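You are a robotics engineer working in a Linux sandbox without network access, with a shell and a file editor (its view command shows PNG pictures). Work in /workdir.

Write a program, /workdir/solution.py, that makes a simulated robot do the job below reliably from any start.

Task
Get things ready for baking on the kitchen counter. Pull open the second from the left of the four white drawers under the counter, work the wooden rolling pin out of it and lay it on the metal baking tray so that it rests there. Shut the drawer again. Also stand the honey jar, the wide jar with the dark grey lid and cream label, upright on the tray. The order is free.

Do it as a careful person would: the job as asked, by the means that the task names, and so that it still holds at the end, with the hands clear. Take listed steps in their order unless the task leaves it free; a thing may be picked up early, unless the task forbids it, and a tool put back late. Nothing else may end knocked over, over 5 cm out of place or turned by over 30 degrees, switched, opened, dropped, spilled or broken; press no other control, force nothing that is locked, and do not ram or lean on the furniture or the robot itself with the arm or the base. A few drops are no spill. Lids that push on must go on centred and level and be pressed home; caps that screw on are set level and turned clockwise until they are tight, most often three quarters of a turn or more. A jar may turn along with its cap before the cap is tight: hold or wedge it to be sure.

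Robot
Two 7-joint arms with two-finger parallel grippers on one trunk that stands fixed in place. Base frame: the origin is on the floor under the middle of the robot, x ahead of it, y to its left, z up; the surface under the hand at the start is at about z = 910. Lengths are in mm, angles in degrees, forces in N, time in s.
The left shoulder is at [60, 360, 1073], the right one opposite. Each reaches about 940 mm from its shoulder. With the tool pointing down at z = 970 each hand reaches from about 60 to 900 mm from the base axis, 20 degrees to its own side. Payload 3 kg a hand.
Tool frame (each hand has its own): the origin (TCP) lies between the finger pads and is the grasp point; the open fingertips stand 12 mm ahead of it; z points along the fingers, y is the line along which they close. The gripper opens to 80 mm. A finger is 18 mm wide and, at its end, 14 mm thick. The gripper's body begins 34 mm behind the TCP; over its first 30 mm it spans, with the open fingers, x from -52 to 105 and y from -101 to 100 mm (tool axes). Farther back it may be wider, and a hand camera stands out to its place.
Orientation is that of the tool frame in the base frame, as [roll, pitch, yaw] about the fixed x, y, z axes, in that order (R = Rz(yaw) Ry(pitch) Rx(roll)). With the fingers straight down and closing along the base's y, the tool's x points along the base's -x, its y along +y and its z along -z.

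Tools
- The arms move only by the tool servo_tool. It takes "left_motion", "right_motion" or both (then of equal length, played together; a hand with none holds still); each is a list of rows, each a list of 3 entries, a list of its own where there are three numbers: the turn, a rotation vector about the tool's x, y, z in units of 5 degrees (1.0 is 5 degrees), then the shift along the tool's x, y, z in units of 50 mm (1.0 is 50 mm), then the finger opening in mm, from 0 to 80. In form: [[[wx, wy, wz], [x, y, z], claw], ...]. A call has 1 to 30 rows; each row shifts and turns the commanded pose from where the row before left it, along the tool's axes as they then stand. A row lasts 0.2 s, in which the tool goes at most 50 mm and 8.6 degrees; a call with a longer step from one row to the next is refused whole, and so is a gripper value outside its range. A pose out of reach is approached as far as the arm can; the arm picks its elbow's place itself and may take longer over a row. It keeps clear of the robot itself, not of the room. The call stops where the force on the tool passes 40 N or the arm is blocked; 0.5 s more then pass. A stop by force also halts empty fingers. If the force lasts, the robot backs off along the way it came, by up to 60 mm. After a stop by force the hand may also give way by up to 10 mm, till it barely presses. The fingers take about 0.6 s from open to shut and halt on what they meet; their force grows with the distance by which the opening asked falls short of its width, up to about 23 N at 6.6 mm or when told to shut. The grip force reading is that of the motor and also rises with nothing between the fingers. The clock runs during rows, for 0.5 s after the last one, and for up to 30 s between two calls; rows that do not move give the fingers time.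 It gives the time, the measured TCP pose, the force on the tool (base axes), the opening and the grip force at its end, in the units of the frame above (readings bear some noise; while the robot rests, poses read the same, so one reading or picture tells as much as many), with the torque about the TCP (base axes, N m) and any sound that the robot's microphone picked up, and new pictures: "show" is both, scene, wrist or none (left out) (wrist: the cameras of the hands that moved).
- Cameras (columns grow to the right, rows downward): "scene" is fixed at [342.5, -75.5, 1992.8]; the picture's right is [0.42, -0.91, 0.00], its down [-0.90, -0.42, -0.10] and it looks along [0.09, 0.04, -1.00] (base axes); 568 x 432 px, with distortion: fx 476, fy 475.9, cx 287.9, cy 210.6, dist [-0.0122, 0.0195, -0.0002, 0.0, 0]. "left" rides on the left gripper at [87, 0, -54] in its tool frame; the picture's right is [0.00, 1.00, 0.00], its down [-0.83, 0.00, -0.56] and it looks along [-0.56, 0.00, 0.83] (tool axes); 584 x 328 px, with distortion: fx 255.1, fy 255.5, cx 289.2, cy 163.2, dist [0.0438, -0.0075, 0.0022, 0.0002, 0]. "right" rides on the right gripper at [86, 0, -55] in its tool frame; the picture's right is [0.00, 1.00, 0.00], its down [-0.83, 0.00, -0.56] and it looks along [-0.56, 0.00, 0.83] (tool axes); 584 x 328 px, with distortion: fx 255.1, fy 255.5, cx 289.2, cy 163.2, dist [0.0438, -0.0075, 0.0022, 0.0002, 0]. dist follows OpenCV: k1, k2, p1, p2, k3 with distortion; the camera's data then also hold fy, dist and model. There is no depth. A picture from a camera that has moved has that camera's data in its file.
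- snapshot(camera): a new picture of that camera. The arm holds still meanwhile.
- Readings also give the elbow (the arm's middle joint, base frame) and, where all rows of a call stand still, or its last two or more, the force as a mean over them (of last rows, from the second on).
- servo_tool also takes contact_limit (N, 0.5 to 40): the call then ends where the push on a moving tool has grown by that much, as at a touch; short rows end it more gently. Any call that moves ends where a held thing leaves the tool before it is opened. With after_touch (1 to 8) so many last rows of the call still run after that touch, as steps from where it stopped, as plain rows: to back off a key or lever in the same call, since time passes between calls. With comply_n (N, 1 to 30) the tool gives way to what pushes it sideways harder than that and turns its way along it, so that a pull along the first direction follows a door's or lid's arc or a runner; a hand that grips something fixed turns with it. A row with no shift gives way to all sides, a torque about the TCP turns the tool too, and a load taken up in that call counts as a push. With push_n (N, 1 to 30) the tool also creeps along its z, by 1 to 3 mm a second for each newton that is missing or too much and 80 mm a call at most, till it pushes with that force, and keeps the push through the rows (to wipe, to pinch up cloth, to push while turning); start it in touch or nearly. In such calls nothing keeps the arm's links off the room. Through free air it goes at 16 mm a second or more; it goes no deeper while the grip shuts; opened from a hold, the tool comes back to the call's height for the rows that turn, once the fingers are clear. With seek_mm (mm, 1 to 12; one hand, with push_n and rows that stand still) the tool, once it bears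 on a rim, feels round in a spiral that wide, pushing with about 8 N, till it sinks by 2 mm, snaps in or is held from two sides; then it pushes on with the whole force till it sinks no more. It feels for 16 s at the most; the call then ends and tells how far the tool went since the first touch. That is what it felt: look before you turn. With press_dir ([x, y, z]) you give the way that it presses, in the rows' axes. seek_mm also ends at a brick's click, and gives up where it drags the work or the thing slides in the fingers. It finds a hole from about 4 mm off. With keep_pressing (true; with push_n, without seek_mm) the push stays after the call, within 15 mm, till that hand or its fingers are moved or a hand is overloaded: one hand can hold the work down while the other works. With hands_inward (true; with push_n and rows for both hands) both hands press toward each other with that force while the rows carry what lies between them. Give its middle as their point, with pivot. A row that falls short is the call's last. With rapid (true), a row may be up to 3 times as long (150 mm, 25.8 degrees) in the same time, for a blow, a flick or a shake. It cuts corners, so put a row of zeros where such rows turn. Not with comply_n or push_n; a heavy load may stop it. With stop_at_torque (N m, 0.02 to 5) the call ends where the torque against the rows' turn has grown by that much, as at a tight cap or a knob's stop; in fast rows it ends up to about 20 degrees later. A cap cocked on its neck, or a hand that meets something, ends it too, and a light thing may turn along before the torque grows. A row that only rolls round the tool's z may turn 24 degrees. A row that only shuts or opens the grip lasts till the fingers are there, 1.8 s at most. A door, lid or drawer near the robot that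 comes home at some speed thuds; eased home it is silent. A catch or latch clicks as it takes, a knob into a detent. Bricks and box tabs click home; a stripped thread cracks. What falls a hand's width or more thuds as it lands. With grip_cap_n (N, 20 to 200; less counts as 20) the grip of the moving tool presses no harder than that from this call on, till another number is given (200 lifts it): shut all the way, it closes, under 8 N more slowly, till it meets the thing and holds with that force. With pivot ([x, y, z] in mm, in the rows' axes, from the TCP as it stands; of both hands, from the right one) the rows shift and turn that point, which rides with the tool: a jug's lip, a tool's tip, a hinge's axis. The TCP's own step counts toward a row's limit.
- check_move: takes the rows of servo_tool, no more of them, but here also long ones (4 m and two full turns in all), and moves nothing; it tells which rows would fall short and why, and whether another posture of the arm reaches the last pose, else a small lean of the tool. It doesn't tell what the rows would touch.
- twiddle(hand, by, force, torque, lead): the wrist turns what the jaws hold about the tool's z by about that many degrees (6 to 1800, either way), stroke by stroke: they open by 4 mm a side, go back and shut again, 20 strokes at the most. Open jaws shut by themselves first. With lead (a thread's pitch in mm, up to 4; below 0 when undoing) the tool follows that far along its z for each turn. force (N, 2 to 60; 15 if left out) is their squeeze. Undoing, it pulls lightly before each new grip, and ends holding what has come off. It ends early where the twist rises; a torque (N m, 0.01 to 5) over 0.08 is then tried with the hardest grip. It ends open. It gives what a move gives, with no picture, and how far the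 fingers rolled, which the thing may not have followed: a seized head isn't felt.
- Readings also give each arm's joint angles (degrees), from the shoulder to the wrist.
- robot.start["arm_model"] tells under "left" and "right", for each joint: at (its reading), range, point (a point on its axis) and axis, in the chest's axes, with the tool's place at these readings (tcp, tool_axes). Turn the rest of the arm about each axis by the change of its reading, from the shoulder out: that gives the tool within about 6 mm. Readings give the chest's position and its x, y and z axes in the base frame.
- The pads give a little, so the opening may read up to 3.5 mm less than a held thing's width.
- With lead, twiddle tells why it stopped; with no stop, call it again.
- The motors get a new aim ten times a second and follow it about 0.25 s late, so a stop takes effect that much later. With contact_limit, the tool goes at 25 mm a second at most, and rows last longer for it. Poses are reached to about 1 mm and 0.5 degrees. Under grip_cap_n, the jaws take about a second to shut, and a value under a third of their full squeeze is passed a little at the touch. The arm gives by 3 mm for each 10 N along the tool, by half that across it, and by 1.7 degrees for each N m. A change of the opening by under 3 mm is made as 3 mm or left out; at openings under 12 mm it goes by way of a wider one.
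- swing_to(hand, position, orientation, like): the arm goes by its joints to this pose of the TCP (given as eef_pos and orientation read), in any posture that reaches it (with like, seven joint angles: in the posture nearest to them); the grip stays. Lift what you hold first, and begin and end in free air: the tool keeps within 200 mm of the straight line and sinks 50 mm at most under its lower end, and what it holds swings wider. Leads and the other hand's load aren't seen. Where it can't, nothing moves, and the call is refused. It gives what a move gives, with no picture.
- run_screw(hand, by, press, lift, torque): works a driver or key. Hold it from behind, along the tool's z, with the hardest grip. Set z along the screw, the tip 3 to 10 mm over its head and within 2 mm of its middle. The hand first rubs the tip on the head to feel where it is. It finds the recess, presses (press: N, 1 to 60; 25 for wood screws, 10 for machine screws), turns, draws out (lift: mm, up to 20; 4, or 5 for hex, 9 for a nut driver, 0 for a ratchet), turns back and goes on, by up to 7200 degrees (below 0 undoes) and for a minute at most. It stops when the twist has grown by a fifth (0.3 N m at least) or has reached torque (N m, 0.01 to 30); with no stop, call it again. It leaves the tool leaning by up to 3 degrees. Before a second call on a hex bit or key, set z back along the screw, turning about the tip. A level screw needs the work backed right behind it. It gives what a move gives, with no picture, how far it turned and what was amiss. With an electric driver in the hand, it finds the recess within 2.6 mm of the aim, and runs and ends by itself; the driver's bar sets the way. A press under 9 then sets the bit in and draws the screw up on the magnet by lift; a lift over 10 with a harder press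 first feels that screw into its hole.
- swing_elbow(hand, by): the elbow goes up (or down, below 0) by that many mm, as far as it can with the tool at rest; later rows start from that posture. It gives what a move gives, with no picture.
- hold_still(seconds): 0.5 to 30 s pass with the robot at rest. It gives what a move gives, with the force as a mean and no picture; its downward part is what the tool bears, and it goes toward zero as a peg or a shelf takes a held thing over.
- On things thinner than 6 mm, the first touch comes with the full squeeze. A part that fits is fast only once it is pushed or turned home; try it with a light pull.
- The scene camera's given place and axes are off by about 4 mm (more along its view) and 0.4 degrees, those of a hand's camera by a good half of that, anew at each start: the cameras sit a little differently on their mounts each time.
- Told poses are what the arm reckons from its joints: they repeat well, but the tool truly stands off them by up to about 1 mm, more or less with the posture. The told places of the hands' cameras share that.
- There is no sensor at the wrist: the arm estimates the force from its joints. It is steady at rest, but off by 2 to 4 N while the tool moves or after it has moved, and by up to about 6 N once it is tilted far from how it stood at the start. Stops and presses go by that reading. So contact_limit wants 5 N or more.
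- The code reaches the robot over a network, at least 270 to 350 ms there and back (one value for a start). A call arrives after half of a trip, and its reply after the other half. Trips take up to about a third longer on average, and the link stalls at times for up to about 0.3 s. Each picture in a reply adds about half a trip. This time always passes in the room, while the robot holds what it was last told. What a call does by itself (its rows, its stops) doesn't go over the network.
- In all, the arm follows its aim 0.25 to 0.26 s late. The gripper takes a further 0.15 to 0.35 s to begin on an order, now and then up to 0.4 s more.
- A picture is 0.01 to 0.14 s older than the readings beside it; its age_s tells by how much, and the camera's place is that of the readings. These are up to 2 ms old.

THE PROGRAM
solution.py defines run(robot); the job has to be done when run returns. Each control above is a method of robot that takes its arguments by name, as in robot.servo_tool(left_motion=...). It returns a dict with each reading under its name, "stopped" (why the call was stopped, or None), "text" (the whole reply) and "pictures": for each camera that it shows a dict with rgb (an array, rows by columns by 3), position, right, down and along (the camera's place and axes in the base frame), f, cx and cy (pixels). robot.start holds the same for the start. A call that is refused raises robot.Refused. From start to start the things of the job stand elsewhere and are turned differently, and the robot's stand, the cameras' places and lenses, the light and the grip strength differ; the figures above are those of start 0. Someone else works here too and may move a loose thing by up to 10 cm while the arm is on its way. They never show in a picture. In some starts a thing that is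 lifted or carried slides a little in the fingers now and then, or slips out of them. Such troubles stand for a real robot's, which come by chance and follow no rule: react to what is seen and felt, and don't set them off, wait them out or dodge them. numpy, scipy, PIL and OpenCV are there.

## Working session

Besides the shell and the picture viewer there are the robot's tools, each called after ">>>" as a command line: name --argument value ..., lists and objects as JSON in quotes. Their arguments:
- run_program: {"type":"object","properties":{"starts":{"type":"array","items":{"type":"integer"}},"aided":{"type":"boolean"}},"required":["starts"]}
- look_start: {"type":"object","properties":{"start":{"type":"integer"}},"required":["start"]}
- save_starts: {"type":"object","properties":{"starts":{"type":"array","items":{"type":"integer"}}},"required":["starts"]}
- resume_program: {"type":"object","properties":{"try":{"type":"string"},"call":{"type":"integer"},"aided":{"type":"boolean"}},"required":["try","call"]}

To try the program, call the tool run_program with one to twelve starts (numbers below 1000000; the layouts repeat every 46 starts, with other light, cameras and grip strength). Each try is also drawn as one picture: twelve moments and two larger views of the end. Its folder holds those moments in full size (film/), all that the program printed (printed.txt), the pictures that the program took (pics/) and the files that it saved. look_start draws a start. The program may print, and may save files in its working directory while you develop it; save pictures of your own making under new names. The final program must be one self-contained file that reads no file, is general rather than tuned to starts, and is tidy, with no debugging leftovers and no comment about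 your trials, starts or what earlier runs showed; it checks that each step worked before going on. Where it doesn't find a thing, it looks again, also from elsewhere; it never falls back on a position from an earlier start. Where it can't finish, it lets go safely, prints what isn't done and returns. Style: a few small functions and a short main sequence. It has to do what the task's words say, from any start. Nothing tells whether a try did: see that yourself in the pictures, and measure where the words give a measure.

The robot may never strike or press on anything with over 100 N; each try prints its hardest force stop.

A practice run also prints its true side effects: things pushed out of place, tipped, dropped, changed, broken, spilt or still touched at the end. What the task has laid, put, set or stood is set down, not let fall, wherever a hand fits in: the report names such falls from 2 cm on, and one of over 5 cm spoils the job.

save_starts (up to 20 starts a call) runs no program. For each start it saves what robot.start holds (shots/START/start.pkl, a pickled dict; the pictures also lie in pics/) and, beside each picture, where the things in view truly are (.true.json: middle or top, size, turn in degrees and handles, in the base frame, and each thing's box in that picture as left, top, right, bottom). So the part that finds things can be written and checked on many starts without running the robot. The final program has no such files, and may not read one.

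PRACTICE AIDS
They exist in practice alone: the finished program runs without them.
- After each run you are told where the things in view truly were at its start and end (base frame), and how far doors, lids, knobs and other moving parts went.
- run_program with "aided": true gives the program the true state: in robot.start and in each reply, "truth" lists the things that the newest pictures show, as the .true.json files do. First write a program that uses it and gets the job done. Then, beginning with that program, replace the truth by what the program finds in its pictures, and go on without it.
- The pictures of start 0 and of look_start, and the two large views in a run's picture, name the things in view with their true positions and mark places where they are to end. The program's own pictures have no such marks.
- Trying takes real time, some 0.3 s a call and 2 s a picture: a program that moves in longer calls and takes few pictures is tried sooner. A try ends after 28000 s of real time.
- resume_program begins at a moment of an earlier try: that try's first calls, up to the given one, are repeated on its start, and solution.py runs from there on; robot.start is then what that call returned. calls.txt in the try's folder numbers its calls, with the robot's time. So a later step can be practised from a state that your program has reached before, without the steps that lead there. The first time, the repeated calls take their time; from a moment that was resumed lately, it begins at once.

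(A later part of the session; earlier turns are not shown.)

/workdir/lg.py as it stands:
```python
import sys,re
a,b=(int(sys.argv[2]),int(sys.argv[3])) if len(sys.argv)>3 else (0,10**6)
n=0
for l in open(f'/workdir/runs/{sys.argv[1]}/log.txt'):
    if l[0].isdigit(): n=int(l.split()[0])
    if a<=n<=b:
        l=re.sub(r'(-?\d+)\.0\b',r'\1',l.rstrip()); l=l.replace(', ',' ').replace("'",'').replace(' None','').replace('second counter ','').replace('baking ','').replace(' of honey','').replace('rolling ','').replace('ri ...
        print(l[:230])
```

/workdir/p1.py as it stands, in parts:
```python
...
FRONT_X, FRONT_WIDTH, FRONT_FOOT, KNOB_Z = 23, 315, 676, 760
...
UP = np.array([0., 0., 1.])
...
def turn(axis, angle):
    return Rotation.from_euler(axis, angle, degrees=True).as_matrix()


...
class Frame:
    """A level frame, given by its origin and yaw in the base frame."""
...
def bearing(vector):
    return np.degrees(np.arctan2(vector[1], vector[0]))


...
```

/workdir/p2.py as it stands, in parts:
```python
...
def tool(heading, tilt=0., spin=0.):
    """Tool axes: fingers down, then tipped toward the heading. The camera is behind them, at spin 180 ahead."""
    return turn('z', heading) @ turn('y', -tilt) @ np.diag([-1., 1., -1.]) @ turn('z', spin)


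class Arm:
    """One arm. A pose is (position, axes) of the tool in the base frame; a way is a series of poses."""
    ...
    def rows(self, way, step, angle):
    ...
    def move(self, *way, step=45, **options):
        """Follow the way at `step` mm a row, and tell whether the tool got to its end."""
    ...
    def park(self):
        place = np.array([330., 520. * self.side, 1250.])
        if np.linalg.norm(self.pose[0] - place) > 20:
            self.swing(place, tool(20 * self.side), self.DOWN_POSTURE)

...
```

```bash
cd /workdir && ls runs && python lg.py 009_start0 | head -150
```

```text
003_start2
004_start2
005_start0
006_start1
006_start15
006_start18
006_start26
006_start29
006_start33
006_start7
006_start9
007_start0
007_start1
007_start7
008_start10
008_start15
008_start17
008_start26
008_start28
008_start29
008_start3
008_start33
008_start4
008_start47
008_start6
008_start9
009_start0
009_start4
1 R locate_cabinet:429 2.6 [289.3 -299.9 1129.7] [179.9 8.1 180] F [-0.9 0.2 0.4] gap 80.1
2 L locate_cabinet:429 5.2 [290.4 300 1129.9] [-179.9 8 -179.8] F [1 -0.4 -1.1] gap 80.1
3 snap R locate_cabinet:431 (drawer [671 163 731] 0) (tray [623 52 922] -44 0) (jar [864 -160 962] 19 0)
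4 snap L locate_cabinet:431 (drawer [671 163 731] 0) (tray [623 52 922] -44 0) (jar [864 -160 962] 19 0)
  # cabinet 0.92 1.81
5 swing R [swing:358 park:377] 9.7 [329.8 -520.6 1249.8] [179.7 0.1 160] F [-0.1 0.3 -0.9] gap 80.1
6 L withdraw:371 11.4 [280 299.6 1200.6] [-179.9 8 -179.8] F [0.3 1.8 -0.6] gap 80.1
7 L withdraw:372 12.5 [280.5 300.8 1199.5] [-179.9 8 -179.8] F [0.5 1 0.2] gap 80.1
8 L aim:387 15.9 [503.2 12.6 1255.3] [179.8 -0.9 -179.9] F [-0.3 0.6 -2] gap 80.1
9 snap L survey:452 (drawer [671 163 731] 0) (tray [623 52 922] -44 0) (jar [864 -160 962] 19 0)
10 L aim:387 18.6 [584.9 -38.1 1272.8] [180 10.8 -179.7] F [0 -1 -0.7] gap 80.1
11 snap L survey:452 (drawer [671 163 731] 0) (tray [623 52 922] -44 0) (jar [864 -160 962] 19 0)
12 L aim:387 21.6 [515.4 -197.2 1283.3] [-179.7 16.2 170.1] F [0 0 -1.1] gap 80.1
13 snap L survey:452 (drawer [671 163 731] 0) (tray [623 52 922] -44 0) (jar [864 -160 962] 19 0)
  # tray 0.81
  # jar 0.98
  # cooker 0.45
14 swing L [swing:358 park:377] 27 [330.4 520 1250.4] [179.8 0.1 -160.2] F [0.6 -0.8 0.2] gap 80.1
15 L aim:387 30.5 [528.6 438.4 1319.3] [-179.9 14.3 103] F [-0.6 -0.1 -2.7] gap 80.1
16 swing R [swing:358 pick_jar:519] 35.5 [688 -200.2 1241] [-179.9 -58.2 14.3] F [1.1 -1.4 0.9] gap 80.1
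17 snap R follow_jar:511 (drawer [671 163 731] 0) (tray [623 52 922] -44 0) (jar [864 -160 962] 19 0)
  # jar 0.99
  # heading 14.01 -17.99 5.69
19 R pick_jar:524 39.4 [799.4 -138.9 1049.9] [179.8 -57.8 -17.9] F [-0.8 0.3 1.4] gap 80.1
20 snap R follow_jar:511 (drawer [671 163 731] 0) (tray [623 52 922] -44 0) (jar [916 -232 962] 18 0)
  # jar 0.99
stand_jar: the jar was moved
21 R withdraw:371 42.2 [693.9 -105 1118.1] [179.7 -57.7 -17.8] F [1 -0.8 1.6] gap 80.1
22 R withdraw:372 43.5 [695 -104.4 1200.2] [179.6 -57.5 -17.7] F [0.2 0.3 0.9] gap 80.1
23 swing R [swing:358 park:377] 46.5 [329.4 -519.6 1249.7] [179.8 0 159.9] F [-1.7 0.4 -1.2] gap 80.1
24 swing L [swing:358 park:377] 49.5 [330.3 519.8 1249.6] [179.9 0 -160.1] F [0.7 0.2 -0.6] gap 80.1
25 L aim:387 52.8 [505.1 11.8 1255.8] [180 -0.9 -179.6] F [0.8 -0.1 -0.8] gap 80.1
26 snap L survey:452 (drawer [671 163 731] 0) (tray [623 52 922] -44 0) (jar [916 -232 962] 18 0)
27 L aim:387 54.8 [584.4 -36.2 1273.5] [-179.9 10.8 -180] F [-0.1 0.1 -1.3] gap 80.1
28 snap L survey:452 (drawer [671 163 731] 0) (tray [623 52 922] -44 0) (jar [916 -232 962] 18 0)
29 L aim:387 57.1 [515.5 -198.2 1281.9] [179.9 16.3 170.3] F [2.2 0.3 -0.6] gap 80.1
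30 snap L survey:452 (drawer [671 163 731] 0) (tray [623 52 922] -44 0) (jar [916 -232 962] 18 0)
  # tray 0.83
  # jar 0.97
  # cooker 0.44
31 swing L [swing:358 park:377] 61.8 [330.1 520.2 1249.5] [-179.7 -0.1 -160] F [0 0.3 -1.1] gap 80.1
32 L aim:387 65.2 [528.9 436.3 1319.6] [179.9 13.9 103.2] F [0.4 0.5 -0.5] gap 80.1
33 swing R [swing:358 pick_jar:519] 70.4 [734.4 -254 1241.2] [-179.7 -58.1 8.6] F [0.7 -2.3 0.5] gap 80.1
34 snap R follow_jar:511 (drawer [671 163 731] 0) (tray [623 52 922] -44 0) (jar [916 -232 962] 18 0)
  # jar 0.99
35 check R jar_heading:503  row 1 2 3 (row 1: joint 2 7 at its end (1 is at the shoulder); short by 38 mm and 8 degrees; another posture of the arm reaches the last pose)
36 check R jar_heading:503  row 1 2 3 (row 1: joint 2 7 at its end (1 is at the shoulder); short by 26 mm and 5 degrees; another posture of the arm reaches the last pose)
37 check R jar_heading:503  row 1 2 3 (row 1: joint 2 7 at its end (1 is at the shoulder); short by 10 mm and 2 degrees; another posture of the arm reaches the last pose)
38 check R jar_heading:503 short: row 2 (row 2: joint 2 7 at its end (1 is at the shoulder); short by 10 mm and 1 degrees; another posture of the arm reaches the last pose)
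  # heading 8.57 -43.43 -42.65
40 R pick_jar:524 76 [866.5 -186.9 1049.3] [179.4 -58.3 -43] F [-0.7 0.7 1.7] gap 80.1
41 snap R follow_jar:511 (drawer [671 163 731] 0) (tray [623 52 922] -44 0) (jar [916 -232 962] 18 0)
  # jar 0.99
42 R pick_jar:527 80.7 [915.2 -228.6 1004.2] [-179.8 -57.7 -43.4] F [-0.6 0.9 2] gap 80.1
43 R [grip:353 pick_jar:530] 82.9 [914.8 -228.1 1004.6] [-179.8 -57.9 -43.5] F [-0.8 1.2 2] gap 67.2
44 R pick_jar:533 85.2 [864.3 -181.3 1049.9] [-179.9 -57.9 -43.6] F [0.7 0.1 -1.7] gap 67.2
  # heading 30.31 30.31 169.8
46 R put_jar:561 89.2 [718.6 25.7 1050.4] [179.9 -58 30.4] F [1.3 -1.4 -3.5] gap 67.2
47 snap L tray_has_moved:470 (drawer [671 163 731] 0) (tray [623 52 922] -44 0) (jar [722 26 1008] 92 0)
48 snap R tray_has_moved:470 (drawer [671 163 731] 0) (tray [623 52 922] -44 0) (jar [722 26 1008] 92 0)
  # tray 0.53
49 R set_down:553 96.3 [719.4 25.9 1008.8] [-179.9 -57.9 30.2] F [0.5 -1.1 -3.2] gap 67.2 stopped in row 24 (R hand): the force on the tool changed by as much as was asked; the commanded pose now lies on the rows line as far along
50 R [grip:353 put_jar:567] 97.8 [719.4 26 1008.9] [180 -58 30.2] F [0.4 -1.1 -0.7] gap 80.1
51 R put_jar:568 100 [668.5 -5.1 1051.9] [180 -58 30.2] F [1.1 -1.5 -0.8] gap 80.1
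52 snap R follow_jar:511 (drawer [671 163 731] 0) (tray [623 52 922] -45 0) (jar [723 27 966] 92 0)
  # jar 0.9
53 R withdraw:371 104.3 [574.2 -61.3 1120.6] [180 -57.9 30.6] F [0.2 -0.5 -0.5] gap 80.1
54 R withdraw:372 105.5 [572.5 -60.9 1200.5] [-179.9 -57.6 30] F [0.9 -1.1 -1.3] gap 80.1
55 swing R [swing:358 park:377] 110.6 [329.7 -520.3 1249.8] [-180 0.2 160] F [-0.1 -0.5 -0.6] gap 80.1
56 swing L [swing:358 park:377] 113.6 [330.2 519.4 1250.3] [179.9 -0.1 -159.8] F [-0.4 -0.1 -0.6] gap 80.1
57 check R slide_by_knob:603 d fall short: row 7 8 (row 7: the arm would meet the other arm; short by 122 mm and 22 degrees; another posture of the arm reaches the last pose)
58 check L slide_by_knob:603 fall short: row 5 7 (row 5: the arm would meet the robots body; short by 108 mm and 0 degrees; another posture of the arm reaches the last pose)
59 check R slide_by_knob:603 d fall short: row 7 8 (row 7: the arm would meet the other arm; short by 137 mm and 25 degrees; another posture of the arm reaches the last pose)
60 check L slide_by_knob:603 all short: row 7 8 (row 7: the arm would meet the robots body; short by 112 mm and 21 degrees; another posture of the arm reaches the last pose)
61 check R slide_by_knob:603  fall short: row 5 6 (row 5: the arm would meet the robots body; short by 20 mm and 0 degrees; another posture of the arm reaches the last pose)
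62 check L slide_by_knob:603 ll short: row 4 5 8 (row 4: the arm would meet the robots body; short by 42 mm and 0 degrees; another posture of the arm reaches the last pose)
open_drawer: the knob is out of reach
63 check R slide_by_knob:603 d fall short: row 7 8 (row 7: the arm would meet the other arm; short by 122 mm and 22 degrees; another posture of the arm reaches the last pose)
64 check L slide_by_knob:603 fall short: row 5 7 (row 5: the arm would meet the robots body; short by 108 mm and 0 degrees; another posture of the arm reaches the last pose)
65 check R slide_by_knob:603 d fall short: row 7 8 (row 7: the arm would meet the other arm; short by 137 mm and 25 degrees; another posture of the arm reaches the last pose)
66 check L slide_by_knob:603 all short: row 7 8 (row 7: the arm would meet the robots body; short by 112 mm and 21 degrees; another posture of the arm reaches the last pose)
67 check R slide_by_knob:603  fall short: row 5 6 (row 5: the arm would meet the robots body; short by 20 mm and 0 degrees; another posture of the arm reaches the last pose)
68 check L slide_by_knob:603 ll short: row 4 5 8 (row 4: the arm would meet the robots body; short by 42 mm and 0 degrees; another posture of the arm reaches the last pose)
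open_drawer: the knob is out of reach
69 check R slide_by_knob:603 d fall short: row 7 8 (row 7: the arm would meet the other arm; short by 122 mm and 22 degrees; another posture of the arm reaches the last pose)
70 check L slide_by_knob:603 fall short: row 5 7 (row 5: the arm would meet the robots body; short by 108 mm and 0 degrees; another posture of the arm reaches the last pose)
71 check R slide_by_knob:603 d fall short: row 7 8 (row 7: the arm would meet the other arm; short by 137 mm and 25 degrees; another posture of the arm reaches the last pose)
72 check L slide_by_knob:603 all short: row 7 8 (row 7: the arm would meet the robots body; short by 112 mm and 21 degrees; another posture of the arm reaches the last pose)
73 check R slide_by_knob:603  fall short: row 5 6 (row 5: the arm would meet the robots body; short by 20 mm and 0 degrees; another posture of the arm reaches the last pose)
74 check L slide_by_knob:603 ll short: row 4 5 8 (row 4: the arm would meet the robots body; short by 42 mm and 0 degrees; another posture of the arm reaches the last pose)
open_drawer: the knob is out of reach
  # knob R 15
76 R slide_by_knob:610 128.4 [354.1 173.3 801.4] [-153.2 54.8 -157.3] F [-0.2 -1.3 1] gap 56.1
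77 snap R slide_by_knob:612 (drawer [671 163 731] 0) (tray [623 52 922] -45 0) (jar [723 27 966] 92 0)
  # front 5.26 -0.76 0 2.76
78 R slide_by_knob:614 135 [473.8 163.3 758.7] [-153.4 55.1 -157.4] F [0 0.2 1.5] gap 56.1
79 R [grip:353 slide_by_knob:615] 136.7 [474.3 162.5 758.8] [-153.3 55.1 -157.3] F [-0.2 -2.6 2] gap 25.5
80 R slide_by_knob:620 138.1 [452.9 162.2 758.8] [-153.3 55.1 -157.4] F [2.6 1.5 0] gap 25.5
81 R slide_by_knob:621 141 [474.2 162.4 758.9] [-153.3 55 -157.1] F [-18.3 -4.6 -4.3] gap 25.5
82 R [grip:353 slide_by_knob:624] 142.9 [474.1 162.3 759] [-153.3 55 -157.1] F [-1 -0.7 1] gap 55.5
83 R slide_by_knob:626 145.6 [366.3 170.7 802.4] [-153.5 55 -157.6] F [0.7 -0.8 0.9] gap 55.5
shut_drawer: the R arm was stopped short
84 R withdraw:371 148.2 [268.5 186.6 861.4] [-153.4 55 -157.6] F [0.5 -1 0.6] gap 55.5
85 R withdraw:372 149.2 [268.6 186.6 861.2] [-153.4 55 -157.5] F [0.5 -1.1 0.5] gap 55.5
86 swing R [swing:358 park:377] 152.3 [454.4 -73 920.2] [-146.8 5.3 -180] F [-1.7 2.2 1.4] gap 55.5 stopped (R hand): the force on the tool passed its limit at 63 N (the readings are from after the stop); the commanded pose is now
  # knob R 15
88 R slide_by_knob:610 156.9 [360.4 172.6 800.2] [-153.7 55.3 -158.4] F [-0.2 -0.1 0.2] gap 55.5
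89 snap R slide_by_knob:612 (drawer [671 163 731] 0) (tray [661 34 922] -39 0) (jar [759 17 966] 96 0)
  # front 0 -0.26 0 2.72
90 R slide_by_knob:614 163.4 [474.2 162 760.4] [-152.7 55.1 -156.7] F [-0.7 0.1 1.1] gap 55.5
91 R [grip:353 slide_by_knob:615] 165.6 [473.6 162.6 760.1] [-152.8 54.7 -156.7] F [-1.1 2.4 0.4] gap 25.5
92 R slide_by_knob:620 167 [452.8 162.8 760.1] [-152.9 55.3 -156.8] F [1.9 7 1.3] gap 25.5
93 R slide_by_knob:621 169.9 [474.1 162.8 759.9] [-153.8 54.9 -157.4] F [-16.3 3.2 0.9] gap 25.5
94 R [grip:353 slide_by_knob:624] 172.2 [474 162.8 759.9] [-153.8 54.9 -157.4] F [0.1 0.1 0.8] gap 55.5
95 R slide_by_knob:626 174.8 [367.6 168 801.1] [-153.1 54.9 -157.7] F [0.3 -0.9 0.8] gap 55.5
shut_drawer: the R arm was stopped short
96 R withdraw:371 177.1 [264.8 185.8 862.3] [-153.1 54.9 -157.6] F [0.3 -0.7 0.3] gap 55.5
97 R withdraw:372 178.2 [265 185.7 862.2] [-153 54.9 -157.6] F [0.4 -0.9 0.4] gap 55.5
98 swing R [swing:358 park:377] 183.7 [329.6 -519.9 1249.5] [179.8 -0.2 159.8] F [-1 0.1 -0.3] gap 55.5
  # knob R 15
100 R slide_by_knob:610 191.9 [356.9 171 799] [-153.2 55.3 -157.2] F [0.5 -1.3 0.3] gap 55.5
101 snap R slide_by_knob:612 (drawer [671 163 731] 0) (tray [661 34 922] -39 0) (jar [759 17 966] 96 0)
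  # front 0.5 0.24 0 2.74
102 R slide_by_knob:614 198.3 [473.5 160.4 759.8] [-153.2 55.1 -157] F [0.8 -1.6 0.8] gap 55.5
103 R [grip:353 slide_by_knob:615] 200 [473.1 162.3 759.3] [-153.3 55.1 -157] F [2.1 3.3 0.1] gap 25.5
104 R slide_by_knob:620 201.2 [454 162.5 759.1] [-153.6 54.7 -157.5] F [2.9 4.8 0.6] gap 25.5
105 R slide_by_knob:621 204.1 [473.7 162.6 759.2] [-152.8 55 -156.8] F [-19.8 -2.3 -0.3] gap 25.5
106 R [grip:353 slide_by_knob:624] 206.2 [473.5 162.6 759.2] [-152.8 55 -156.7] F [-0.9 -0.7 -0.3] gap 55.5
107 R slide_by_knob:626 208.9 [368.6 169.3 803.1] [-152.8 55.1 -157.3] F [1.3 -0.9 0.8] gap 55.5
shut_drawer: the R arm was stopped short
108 R withdraw:371 211.5 [273.7 186 859.8] [-152.9 55 -157.7] F [0.4 -1.4 0.8] gap 55.5
109 R withdraw:372 212.5 [273.8 186 859.7] [-152.9 55 -157.7] F [0.6 -1.5 1] gap 55.5
110 swing R [swing:358 park:377] 218 [329.5 -519.8 1250.1] [179.9 -0.2 160.2] F [-1.1 -0.2 -1] gap 55.5
```

```bash
cd /workdir && cat tr.py; cat dev.py; cat kin.py | head -80; python tr.py 2>/dev/null | head -60
```

```text
import json,glob,numpy as np
from devlib import rz
def truths(s):
    T={}
    for f in glob.glob(f'/workdir/shots/{s%46}/pics/*.true.json'):
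        for t in json.load(open(f))['things']: T[t['name']]=t
    d=T['second counter drawer']; k=np.array(d['handles'][0]); k[2]=0
    yaw=round(np.degrees(np.arctan2(-d['axis'][1],-d['axis'][0])))
    return T,k,yaw
if __name__=='__main__':
  for s in range(36):
    T,k,yaw=truths(s); t=T['baking tray']; c=rz(-yaw)@(t['centre']-k); a=t['yaw']-yaw
    g=np.array([[x,y,0] for x in np.linspace(-150,150,61) for y in np.linspace(-110,110,45)])@rz(a).T+c
    m=abs(g[:,1])<115
    j=rz(-yaw)@(T['jar of honey']['centre']-k)
    print(s,k[:2],yaw,'tray',c[:2].round(),round(a%180),'minx',round(g[:,0].min()),'lip',round(g[m,0].min()) if m.any() else None,'maxx',round(g[:,0].max()),'jar',j[:2].round())
import pickle, glob, numpy as np, cv2
from tr import truths
NOTES=[]
def note(*a): NOTES.append(tuple(round(float(x),2) if not isinstance(x,str) else x for x in a))
exec(open('/workdir/p1.py').read())
def fingers(cam,gap):
    # tool pose from camera
    Rt=np.array([[0,1,0],[-.83,0,-.56],[-.56,0,.83]]); Rc=np.array([cam['right'],cam['down'],cam['along']])
    R=Rc.T@Rt; p=np.array(cam['position'])-R@[87,0,-54]
    return [p+(np.r_[lattice([-13,13],[gap/2-2,gap/2+17],[15,-8]),lattice([-14,14],[gap/2,gap/2+28],[-34])]*[1,s,1])@R.T for s in (-1,1)]
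def load(f,gap=80):
    r=pickle.load(open(f,'rb')); n,c=list(r['pictures'].items())[0]
    v=View(c,fingers(c,gap) if n!='scene' else ()); v.truth={t['name']:t for t in r.get('truth',[])}; return v
def snaps(run,*ids,gap=80): return [load(glob.glob(f'{run}/snap{i:02d}*')[0],gap) for i in ids]
RUNS=sorted(glob.glob('/workdir/runs/008_start*'),key=lambda r:int(r.split('start')[1]))
def sid(run): return int(run.split('start')[1])
def truecab(run):
    T,k,yaw=truths(sid(run)); return Frame(k[0],k[1],yaw),T
def draw(v,pts,col=(0,255,0),im=None):
    if im is None:
        im=cv2.resize(v.camera['rgb'][...,::-1],None,fx=2,fy=2); im[np.isnan(v.layers[...,0])]//=2
    for a,b in zip(*v.pixels(np.asarray(pts,float).reshape(-1,3))): cv2.circle(im,(int(a),int(b)),2,col,-1)
    return im
np.set_printoptions(precision=1,suppress=True,linewidth=160)
import numpy as np, pickle
from scipy.spatial.transform import Rotation as Rot
from devlib import tool
AM=pickle.load(open('/workdir/shots/0/start.pkl','rb'))['arm_model']
def rot(a,t):
    a=a/np.linalg.norm(a);K=np.array([[0,-a[2],a[1]],[a[2],0,-a[0]],[-a[1],a[0],0]]);return np.eye(3)+np.sin(t)*K+(1-np.cos(t))*K@K
def fk(h,q):
    m=AM[h];R=np.eye(3);t=np.array([0,0,1073.]);P=[];A=[]
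    for i in range(7):
        p=np.array(m['point'][i]);a=np.array(m['axis'][i])
        P.append(R@p+t);A.append(R@a)
        Q=rot(a,np.radians(q[i]-m['at'][i]));t=t+R@(p-Q@p);R=R@Q
    return R@np.array(m['tcp'])+t,R@np.array(m['tool_axes']).T,np.array(P),np.array(A)
def ik(h,p,R,q0,fix=None,it=60):
    q=np.array(q0,float);lo,hi=np.array(AM[h]['range']).T
    for _ in range(it):
        t,S,P,A=fk(h,q)
        e=np.r_[p-t,200*Rot.from_matrix(R@S.T).as_rotvec()]
        if np.linalg.norm(e)<0.3: return q
        J=np.r_[np.cross(A,t-P).T,200*A.T]
        if fix is not None: J[:,fix]=0
        d=np.degrees(J.T@np.linalg.solve(J@J.T+100*np.eye(6),e))
        q=np.clip(q+d*min(1,20/np.abs(d).max()),lo,hi)
    return None
def margin(h,q):
    lo,hi=np.array(AM[h]['range']).T
    return np.minimum(q-lo,hi-q).min()
def sols(h,p,R,n=30,seed=0):
    rng=np.random.default_rng(seed);lo,hi=np.array(AM[h]['range']).T;out=[]
    for _ in range(n):
        q=ik(h,np.array(p,float),R,lo+(hi-lo)*(0.15+0.7*rng.random(7)))
        if q is not None: out.append(q)
    return out
if __name__=='__main__':
    np.set_printoptions(precision=0,suppress=True,linewidth=150)
    print(fk('right',[-77.2, -83.4, 122.0, 107.9, 12.0, -3.9, 79.4])[::2])
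    for name,k,yaw in [('a',(468,163),0),('b',(468,13),0),('c',(518,212),0),('d',(605,128),45),('e',(517,-287),-45)]:
        u=np.array([np.cos(np.radians(yaw)),np.sin(np.radians(yaw)),0])
        for h in ('left','right'):
            for s in (0,140):
                S=sols(h,np.r_[k,760]-u*s,tool(yaw,55),40)
                S.sort(key=lambda q:-margin(h,q))
                print(name,h,s,len(S))
                for q in S[:2]:
                    P=fk(h,q)[2];print('     ',q,round(margin(h,q)),'el',P[3],'wr',P[4])
0 [468. 163.] 0 tray [ 155. -111.] 136 minx -29 lip -29 maxx 339 jar [ 396. -323.]
1 [605. 128.] 45 tray [ 107. -182.] 86 minx -13 lip 2 maxx 228 jar [355. -85.]
2 [568. 112.] 0 tray [ 133. -291.] 179 minx -19 lip None maxx 285 jar [ 393. -330.]
3 [518. 162.] 0 tray [ 150. -108.] 99 minx 18 lip 18 maxx 282 jar [ 363. -298.]
4 [518. 112.] 0 tray [ 134. -228.] 122 minx -39 lip 33 maxx 307 jar [ 374. -349.]
5 [568. 112.] 0 tray [170. -96.] 154 minx -13 lip -4 maxx 353 jar [ 351. -322.]
6 [568. 162.] 0 tray [172. -82.] 118 minx 4 lip 4 maxx 340 jar [ 365. -363.]
7 [ 517. -287.] -45 tray [194. -94.] 87 minx 77 lip 83 maxx 312 jar [ 373. -355.]
8 [468. 112.] 0 tray [ 154. -196.] 105 minx 9 lip 9 maxx 299 jar [ 385. -294.]
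9 [468. 112.] 0 tray [ 103. -234.] 82 minx -27 lip 9 maxx 233 jar [ 386. -314.]
10 [518. 162.] 0 tray [ 141. -185.] 91 minx 28 lip 28 maxx 254 jar [ 314. -144.]
11 [568. 162.] 0 tray [189. -88.] 8 minx 25 lip 25 maxx 353 jar [ 373. -365.]
12 [568. 112.] 0 tray [ 187. -106.] 146 minx 1 lip 1 maxx 373 jar [ 369. -356.]
13 [568. 112.] 0 tray [ 152. -150.] 125 minx -24 lip -24 maxx 328 jar [ 400. -343.]
14 [568. 162.] 0 tray [ 135. -146.] 53 minx -43 lip 23 maxx 313 jar [ 379. -286.]
15 [568.  13.] 0 tray [ 159. -170.] 40 minx -27 lip 54 maxx 345 jar [ 412. -273.]
16 [518. 163.] 0 tray [ 164. -173.] 167 minx -7 lip 23 maxx 335 jar [ 390. -336.]
17 [ 517. -287.] -45 tray [ 148. -160.] 102 minx 10 lip 10 maxx 287 jar [ 385. -288.]
18 [518. 212.] 0 tray [ 220. -206.] 89 minx 107 lip 112 maxx 333 jar [ 389. -295.]
19 [518. 162.] 0 tray [ 120. -228.] 99 minx -12 lip -12 maxx 252 jar [ 361. -344.]
20 [518. 162.] 0 tray [ 214. -140.] 91 minx 101 lip 101 maxx 327 jar [ 377. -364.]
21 [568. 112.] 0 tray [ 172. -203.] 5 minx 13 lip 13 maxx 331 jar [ 400. -308.]
22 [518. 112.] 0 tray [ 142. -229.] 130 minx -39 lip 46 maxx 323 jar [ 412. -272.]
23 [568. 112.] 0 tray [ 132. -176.] 121 minx -40 lip -40 maxx 304 jar [ 395. -281.]
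24 [518. 163.] 0 tray [142. -90.] 79 minx 5 lip 25 maxx 279 jar [ 389. -296.]
25 [468. 163.] 0 tray [ 197. -247.] 87 minx 79 lip 94 maxx 315 jar [ 378. -315.]
26 [468.  13.] 0 tray [ 166. -115.] 155 minx -16 lip 3 maxx 348 jar [ 402. -311.]
27 [568. 112.] 0 tray [ 130. -181.] 172 minx -34 lip -12 maxx 294 jar [ 354. -277.]
28 [518. 212.] 0 tray [ 172. -106.] 113 minx 12 lip 12 maxx 332 jar [ 382. -368.]
29 [518. -38.] 0 tray [ 175. -161.] 157 minx -6 lip 33 maxx 356 jar [ 412. -272.]
30 [518. 212.] 0 tray [ 175. -105.] 167 minx 4 lip 20 maxx 346 jar [ 308. -315.]
31 [568. 112.] 0 tray [195. -88.] 9 minx 30 lip 30 maxx 360 jar [ 396. -354.]
32 [518. 212.] 0 tray [ 151. -215.] 3 minx -5 lip -5 maxx 307 jar [ 357. -319.]
33 [ 517. -216.] -45 tray [ 119. -113.] 5 minx -40 lip -40 maxx 278 jar [ 368. -297.]
34 [518. 162.] 0 tray [212. -89.] 4 minx 55 lip 55 maxx 369 jar [ 396. -321.]
35 [568. 112.] 0 tray [ 178. -109.] 53 minx 0 lip 36 maxx 356 jar [ 390. -366.]
```

```bash
cd /workdir && cat > e6.py <<'EOF'

def run(robot):
    T = {t['name']: t for t in robot.start['truth']}
    arms = [Arm(robot, 'right'), Arm(robot, 'left')]
    import glob, json
    d = T.get('second counter drawer')
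    for a in arms: a.park()
    if d is None:
        for a in arms:
            a.move((np.array([290., 300. * a.side, 1130.]), tool(0, 8)))
            T.update({t['name']: t for t in robot.snapshot(camera=a.name)['truth']})
            a.park()
        d = T['second counter drawer']
    k = d['handles'][0]; cab = Frame(k[0], k[1], round(bearing(-np.array(d['axis']))))
    print('knob', k, cab.yaw)
    def way(opening, lean, overhang, low):
        tilt = np.interp(opening, (0, 60), (58, low))
        x = min(-opening - 5, -75 - overhang * .7)
        ax = lambda part: cab.axes @ turn('x', -lean * part) @ tool(0, tilt * part)
        above = cab(x, 0, KNOB_Z) + 45 * cab.axes @ turn('x', -lean) @ UP
        return [(cab(x, 0, 1140), ax(0)), (cab(x, 0, 970), ax(.3)), (above, ax(.85)), (cab(-opening, 0, KNOB_Z), ax(1))]
    import re
    for a in arms:
        for size in (0, 15, 30, 45):
            lean = -size * a.side
            out = []
            for oh, s, low in ((0, 145, 42), (40, 165, 42), (70, 195, 42), (40, 165, 35)):
                w = way(0, lean, oh, low) + [way(60, lean, oh, low)[-1]] + way(s, lean, oh, low)[::-1]
                w2 = way(s, lean, oh, low) + [way(60, lean, oh, low)[-1]] + way(0, lean, oh, low)[::-1]
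                for ww in (w, w2):
                    t = robot.check_move(**{a.name + '_motion': a.rows(ww, 4000, 360)})['text']
                    out.append('ok' if 'every row' in t else re.sub(r'.*short: row ([\d ]+)\(row \d+: (.*?);.*?by (\d+) mm and (\d+).*', r'\1\2/\3/\4', t.replace('\n', ' ')).replace('the arm would meet the ', '').replace(' at its end (1 is at the shoulder)', '').replace("robot's ", ''))
            print(a.name, size, ' | '.join(out))
EOF
cat p1.py p2.py e6.py > solution.py
```

```text
(no output)
```

>>> run_program --starts '[0,8,26,1,7]' --aided true

```text
start 0: the program ran to its end; ended at 28 s after 66 calls; force stops 0; side effects: none; picture: runs/010_start0/film.png
truly, at the start (base frame, mm): second counter drawer middle [671.0, 163.0, 731.0], slid to 0.0 (shut 0.0, open 370.0); baking tray middle [623.0, 52.0, 922.0], turned -44.0 degrees; jar of honey middle [864.0, -160.0, 962.0], turned 19.0 degrees; rice cooker lid middle [840.0, -440.0, 1135.0], turned -90.0 degrees; rice cooker lever middle [683.0, -462.0, 974.0], slid to -0.0 (shut 0.0, open 16.0); rice cooker pot middle [840.0, -440.0, 1033.0], turned -90.0 degrees; rice cooker middle [834.0, -441.0, 1005.0], turned -82.0 degrees; jug of lemonade middle [943.0, 290.0, 995.0], turned 110.0 degrees
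truly, at the end (base frame, mm): second counter drawer middle [671.0, 163.0, 731.0], slid to 0.0 (shut 0.0, open 370.0); baking tray middle [623.0, 52.0, 922.0], turned -44.0 degrees; jar of honey middle [864.0, -160.0, 962.0], turned 19.0 degrees
truly, parts that move: second counter drawer slides from 0 (shut) to 370 (open) mm: 0 at the start, 0 to 0 on the way, 0 at the end; rice cooker lever slides from 0 (shut) to 16 (open) mm: -0 at the start, -0 to -0 on the way, -0 at the end
ight hand would fall short: row 3, 4, 5 (row 3: other arm; short by 91.0 mm and 16.0 degrees; another posture of the arm reaches the last pose) | right hand would fall short: row 6, 7, 8, 9 (row 6: body; short by 51.0 mm and 0.0 degrees; another posture of the arm reaches the last pose) | right hand would fall short: row 3, 4, 5, 6, 7, 8 (row 3: other arm; short by 122.0 mm and 23.0 degrees; another posture of the arm reaches the last pose) | ok | ok
left 0 left hand would fall short: row 4, 5 (row 4: body; short by 41.0 mm and 4.0 degrees; another posture of the arm reaches the last pose) | left hand would fall short: row 6 (row 6: body; short by 40.0 mm and 11.0 degrees; another posture of the arm reaches the last pose) | left hand would fall short: row 4, 5 (row 4: body; short by 41.0 mm and 3.0 degrees; another posture of the arm reaches the last pose) | left hand would fall short: row 6, 7 (row 6: body; short by 40.0 mm and 11.0 degrees; another posture of the arm reaches the last pose) | left hand would fall short: row 4, 5, 6, 8, 9 (row 4: body; short by 41.0 mm and 3.0 degrees; another posture of the arm reaches the last pose) | left hand would fall short: row 3, 4, 5, 6 (row 3: joint 2, 4; short by 143.0 mm and 20.0 degrees; another posture of the arm reaches the last pose) | left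 hand would fall short: row 4, 5, 6 (row 4: body; short by 41.0 mm and 3.0 degrees; another posture of the arm reaches the last pose) | left hand would fall short: row 6, 7 (row 6: body; short by 44.0 mm and 16.0 degrees; another posture of the arm reaches the last pose)
left 15 ok | ok | ok | ok | left hand would fall short: row 6 (row 6: body; short by 18.0 mm and 0.0 degrees; another posture of the arm reaches the last pose) | left hand would fall short: row 4, 6 (row 4: body; short by 11.0 mm and 2.0 degrees; another posture of the arm reaches the last pose) | ok | ok
left 30 ok | ok | ok | ok | left hand would fall short: row 6 (row 6: body; short by 18.0 mm and 0.0 degrees; another posture of the arm reaches the last pose) | left hand would fall short: row 4 (row 4: body; short by 13.0 mm and 2.0 degrees; another posture of the arm reaches the last pose) | ok | ok
left 45 ok | ok | ok | ok | left hand would fall short: row 6, 7 (row 6: body; short by 18.0 mm and 0.0 degrees; another posture of the arm reaches the last pose) | left hand would fall short: row 4 (row 4: body; short by 14.0 mm and 3.0 degrees; another posture of the arm reaches the last pose) | ok | ok

start 8: the program ran to its end; ended at 25 s after 66 calls; force stops 0; side effects: none; picture: runs/010_start8/film.png
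truly, at the start (base frame, mm): second counter drawer middle [671.0, 112.0, 731.0], slid to 0.0 (shut 0.0, open 370.0); baking tray middle [622.0, -84.0, 922.0], turned -75.0 degrees; jar of honey middle [853.0, -182.0, 962.0], turned 78.0 degrees; jug of lemonade middle [943.0, 240.0, 995.0], turned 110.0 degrees; rice cooker lever middle [683.0, -512.0, 974.0], slid to -0.0 (shut 0.0, open 16.0); rice cooker lid middle [840.0, -490.0, 1135.0], turned -90.0 degrees; cumin jar middle [880.0, -80.0, 955.0], turned -75.0 degrees; bottle of vanilla essence middle [900.0, 0.0, 965.0], turned -75.0 degrees; tin of peas middle [970.0, 105.0, 952.0], turned -75.0 degrees; bottle of soy sauce middle [960.0, -210.0, 1027.0], turned -75.0 degrees; rice cooker pot middle [840.0, -490.0, 1033.0], turned -90.0 degrees; rice cooker middle [834.0, -491.0, 1005.0], turned -82.0 degrees
truly, at the end (base frame, mm): second counter drawer middle [671.0, 112.0, 731.0], slid to 0.0 (shut 0.0, open 370.0); baking tray middle [622.0, -84.0, 922.0], turned -75.0 degrees; jar of honey middle [853.0, -182.0, 962.0], turned 78.0 degrees; rice cooker lever middle [683.0, -512.0, 974.0], slid to -0.0 (shut 0.0, open 16.0)
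truly, parts that move: second counter drawer slides from 0 (shut) to 370 (open) mm: 0 at the start, 0 to 0 on the way, 0 at the end; rice cooker lever slides from 0 (shut) to 16 (open) mm: -0 at the start, -0 to -0 on the way, -0 at the end
d fall short: row 3, 4 (row 3: other arm; short by 65.0 mm and 11.0 degrees; another posture of the arm reaches the last pose) | ok | ok
right 45 ok | ok | ok | ok | right hand would fall short: row 6, 7, 8, 9 (row 6: body; short by 21.0 mm and 0.0 degrees; another posture of the arm reaches the last pose) | right hand would fall short: row 3, 4, 5 (row 3: other arm; short by 105.0 mm and 20.0 degrees; another posture of the arm reaches the last pose) | ok | ok
left 0 left hand would fall short: row 4, 8, 9 (row 4: joint 5, 7; short by 6.0 mm and 1.0 degrees; another posture of the arm reaches the last pose) | left hand would fall short: row 6 (row 6: body; short by 45.0 mm and 12.0 degrees; another posture of the arm reaches the last pose) | left hand would fall short: row 4, 5 (row 4: body; short by 44.0 mm and 3.0 degrees; another posture of the arm reaches the last pose) | left hand would fall short: row 6, 7 (row 6: body; short by 45.0 mm and 12.0 degrees; another posture of the arm reaches the last pose) | left hand would fall short: row 4, 5, 6 (row 4: body; short by 44.0 mm and 3.0 degrees; another posture of the arm reaches the last pose) | left hand would fall short: row 4, 6 (row 4: body; short by 7.0 mm and 1.0 degrees; another posture of the arm reaches the last pose) | left hand would fall short: row 4, 5 (row 4: body; short by 44.0 mm and 3.0 degrees; another posture of the arm reaches the last pose) | left hand would fall short: row 6, 7 (row 6: joint 6; short by 46.0 mm and 17.0 degrees; another posture of the arm reaches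 the last pose)
left 15 ok | ok | ok | ok | left hand would fall short: row 6 (row 6: body; short by 20.0 mm and 0.0 degrees; another posture of the arm reaches the last pose) | left hand would fall short: row 4 (row 4: body; short by 8.0 mm and 1.0 degrees; another posture of the arm reaches the last pose) | ok | ok
left 30 ok | ok | ok | ok | left hand would fall short: row 6 (row 6: body; short by 20.0 mm and 0.0 degrees; another posture of the arm reaches the last pose) | left hand would fall short: row 4 (row 4: body; short by 10.0 mm and 2.0 degrees; another posture of the arm reaches the last pose) | ok | ok
left 45 ok | ok | ok | ok | left hand would fall short: row 6 (row 6: body; short by 20.0 mm and 0.0 degrees; another posture of the arm reaches the last pose) | left hand would fall short: row 4, 5, 6, 7 (row 4: body; short by 11.0 mm and 2.0 degrees; another posture of the arm reaches the last pose) | ok | ok

start 26: the program ran to its end; ended at 25 s after 66 calls; force stops 0; side effects: none; picture: runs/010_start26/film.png
truly, at the start (base frame, mm): second counter drawer middle [671.0, 13.0, 731.0], slid to 0.0 (shut 0.0, open 370.0); baking tray middle [634.0, -102.0, 922.0], turned 155.0 degrees; jar of honey middle [870.0, -298.0, 962.0], turned 171.0 degrees; jug of lemonade middle [943.0, 140.0, 995.0], turned 110.0 degrees; rice cooker lever middle [683.0, -612.0, 974.0], slid to -0.0 (shut 0.0, open 16.0); cumin jar middle [880.0, -180.0, 955.0], turned -75.0 degrees; rice cooker lid middle [840.0, -590.0, 1135.0], turned -90.0 degrees; tin of peas middle [970.0, 5.0, 952.0], turned -75.0 degrees; bottle of vanilla essence middle [900.0, -100.0, 965.0], turned -75.0 degrees; third counter drawer middle [671.0, -302.0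, 731.0], slid to 0.0 (shut 0.0, open 370.0); bottle of soy sauce middle [960.0, -310.0, 1027.0], turned -75.0 degrees; rice cooker pot middle [840.0, -590.0, 1033.0], turned -90.0 degrees
truly, at the end (base frame, mm): second counter drawer middle [671.0, 13.0, 731.0], slid to 0.0 (shut 0.0, open 370.0); baking tray middle [634.0, -102.0, 922.0], turned 155.0 degrees; jar of honey middle [870.0, -298.0, 962.0], turned 171.0 degrees
truly, parts that move: second counter drawer slides from 0 (shut) to 370 (open) mm: 0 at the start, 0 to 0 on the way, 0 at the end; rice cooker lever slides from 0 (shut) to 16 (open) mm: -0 at the start, -0 to -0 on the way, -0 at the end; third counter drawer slides from 0 (shut) to 370 (open) mm: 0 at the start, 0 to 0 on the way, 0 at the end
[468.0, 13.0, 760.0] 0
right 0 ok | ok | ok | ok | right hand would fall short: row 6 (row 6: body; short by 20.0 mm and 0.0 degrees; another posture of the arm reaches the last pose) | right hand would fall short: row 4, 5, 6, 7, 8, 9 (row 4: body; short by 7.0 mm and 1.0 degrees; another posture of the arm reaches the last pose) | ok | ok
right 15 ok | ok | ok | ok | right hand would fall short: row 6 (row 6: body; short by 20.0 mm and 0.0 degrees; another posture of the arm reaches the last pose) | right hand would fall short: row 4 (row 4: body; short by 10.0 mm and 1.0 degrees; another posture of the arm reaches the last pose) | ok | ok
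right 30 ok | ok | ok | ok | right hand would fall short: row 6 (row 6: body; short by 20.0 mm and 0.0 degrees; another posture of the arm reaches the last pose) | right hand would fall short: row 4 (row 4: body; short by 10.0 mm and 2.0 degrees; another posture of the arm reaches the last pose) | ok | ok
right 45 ok | ok | ok | ok | right hand would fall short: row 6 (row 6: body; short by 20.0 mm and 0.0 degrees; another posture of the arm reaches the last pose) | right hand would fall short: row 4 (row 4: body; short by 11.0 mm and 2.0 degrees; another posture of the arm reaches the last pose) | ok | ok
left 0 ok | ok | ok | ok | left hand would fall short: row 6 (row 6: body; short by 18.0 mm and 0.0 degrees; another posture of the arm reaches the last pose) | left hand would fall short: row 4, 5, 6, 7, 8, 9 (row 4: body; short by 10.0 mm and 1.0 degrees; another posture of the arm reaches the last pose) | ok | ok
left 15 ok | ok | ok | ok | left hand would fall short: row 6 (row 6: body; short by 18.0 mm and 0.0 degrees; another posture of the arm reaches the last pose) | left hand would fall short: row 4 (row 4: body; short by 11.0 mm and 2.0 degrees; another posture of the arm reaches the last pose) | ok | ok
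left 30 ok | ok | ok | ok | left hand would fall short: row 6, 7 (row 6: body; short by 18.0 mm and 0.0 degrees; another posture of the arm reaches the last pose) | left hand would fall short: row 4 (row 4: body; short by 20.0 mm and 3.0 degrees; another posture of the arm reaches the last pose) | ok | ok
left 45 ok | ok | ok | ok | left hand would fall short: row 6, 7 (row 6: body; short by 18.0 mm and 0.0 degrees; another posture of the arm reaches the last pose) | left hand would fall short: row 4 (row 4: body; short by 18.0 mm and 4.0 degrees; another posture of the arm reaches the last pose) | ok | ok

start 1: the program ran to its end; ended at 24 s after 66 calls; force stops 0; side effects: none; picture: runs/010_start1/film.png
truly, at the start (base frame, mm): second counter drawer middle [748.0, 271.0, 731.0], slid to 0.0 (shut 0.0, open 370.0); baking tray middle [810.0, 75.0, 922.0], turned -49.0 degrees; jar of honey middle [916.0, 319.0, 962.0], turned 48.0 degrees; jug of lemonade middle [850.0, 554.0, 995.0], turned 155.0 degrees
truly, at the end (base frame, mm): second counter drawer middle [748.0, 271.0, 731.0], slid to 0.0 (shut 0.0, open 370.0); baking tray middle [810.0, 75.0, 922.0], turned -49.0 degrees; jar of honey middle [916.0, 319.0, 962.0], turned 48.0 degrees
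truly, parts that move: second counter drawer slides from 0 (shut) to 370 (open) mm: 0 at the start, 0 to 0 on the way, 0 at the end
knob [605.0, 128.0, 760.0] 45
right 0 ok | ok | ok | ok | ok | ok | ok | ok
right 15 ok | ok | ok | ok | ok | ok | ok | ok
right 30 ok | ok | ok | ok | ok | ok | ok | ok
right 45 ok | ok | ok | ok | ok | ok | ok | ok
left 0 ok | ok | ok | ok | ok | ok | ok | ok
left 15 ok | ok | ok | ok | ok | ok | ok | ok
left 30 ok | ok | ok | ok | ok | ok | ok | ok
left 45 ok | ok | ok | ok | ok | ok | ok | ok

start 7: the program ran to its end; ended at 25 s after 66 calls; force stops 0; side effects: none; picture: runs/010_start7/film.png
truly, at the start (base frame, mm): second counter drawer middle [660.0, -430.0, 731.0], slid to 0.0 (shut 0.0, open 370.0); baking tray middle [588.0, -491.0, 922.0], turned -138.0 degrees; jar of honey middle [530.0, -802.0, 962.0], turned 152.0 degrees
truly, at the end (base frame, mm): second counter drawer middle [660.0, -430.0, 731.0], slid to 0.0 (shut 0.0, open 370.0); baking tray middle [588.0, -491.0, 922.0], turned -138.0 degrees; jar of honey middle [530.0, -802.0, 962.0], turned 152.0 degrees
truly, parts that move: second counter drawer slides from 0 (shut) to 370 (open) mm: 0 at the start, 0 to 0 on the way, 0 at the end
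knob [517.0, -287.0, 760.0] -45
right 0 ok | ok | ok | ok | ok | ok | ok | ok
right 15 ok | ok | ok | ok | ok | ok | ok | ok
right 30 ok | ok | ok | ok | ok | ok | ok | ok
right 45 ok | ok | ok | ok | ok | ok | ok | ok
left 0 ok | ok | ok | ok | ok | ok | ok | ok
left 15 ok | ok | ok | ok | ok | ok | ok | ok
left 30 ok | ok | ok | ok | ok | ok | ok | ok
left 45 ok | ok | ok | ok | ok | ok | ok | ok
```

```bash
cd /workdir && ls runs/010_start0 runs/010_start0/film runs/009_start4/film; cat sh.py
```

```text
runs/009_start4/film:
00_0s.png
01_11s.png
02_29s.png
03_45s.png
04_68s.png
05_84s.png
06_100s.png
07_114s.png
08_141s.png
09_159s.png
10_190s.png
11_207s.png

runs/010_start0:
calls.txt
film
film.png
pics
printed.txt
solution.py

runs/010_start0/film:
00_0s.png
01_5s.png
02_5s.png
03_10s.png
04_10s.png
05_15s.png
06_15s.png
07_20s.png
08_20s.png
09_25s.png
10_25s.png
11_28s.png
import sys,cv2,numpy as np
def sheet(files,name,cols=2,scale=1):
    ims=[cv2.imread(f) if isinstance(f,str) else f for f in files]
    if scale!=1: ims=[cv2.resize(i,None,fx=scale,fy=scale,interpolation=cv2.INTER_CUBIC if scale>1 else cv2.INTER_AREA) for i in ims]
    h=max(i.shape[0] for i in ims); w=max(i.shape[1] for i in ims)
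    ims=[cv2.copyMakeBorder(i,0,h-i.shape[0],0,w-i.shape[1],0) for i in ims]
    while len(ims)%cols: ims.append(np.zeros_like(ims[0]))
    cv2.imwrite(name,np.vstack([np.hstack(ims[i:i+cols]) for i in range(0,len(ims),cols)]))
if __name__=='__main__':
    sheet(sys.argv[3:],'/workdir/v/t.png',int(sys.argv[1]),float(sys.argv[2]))
```

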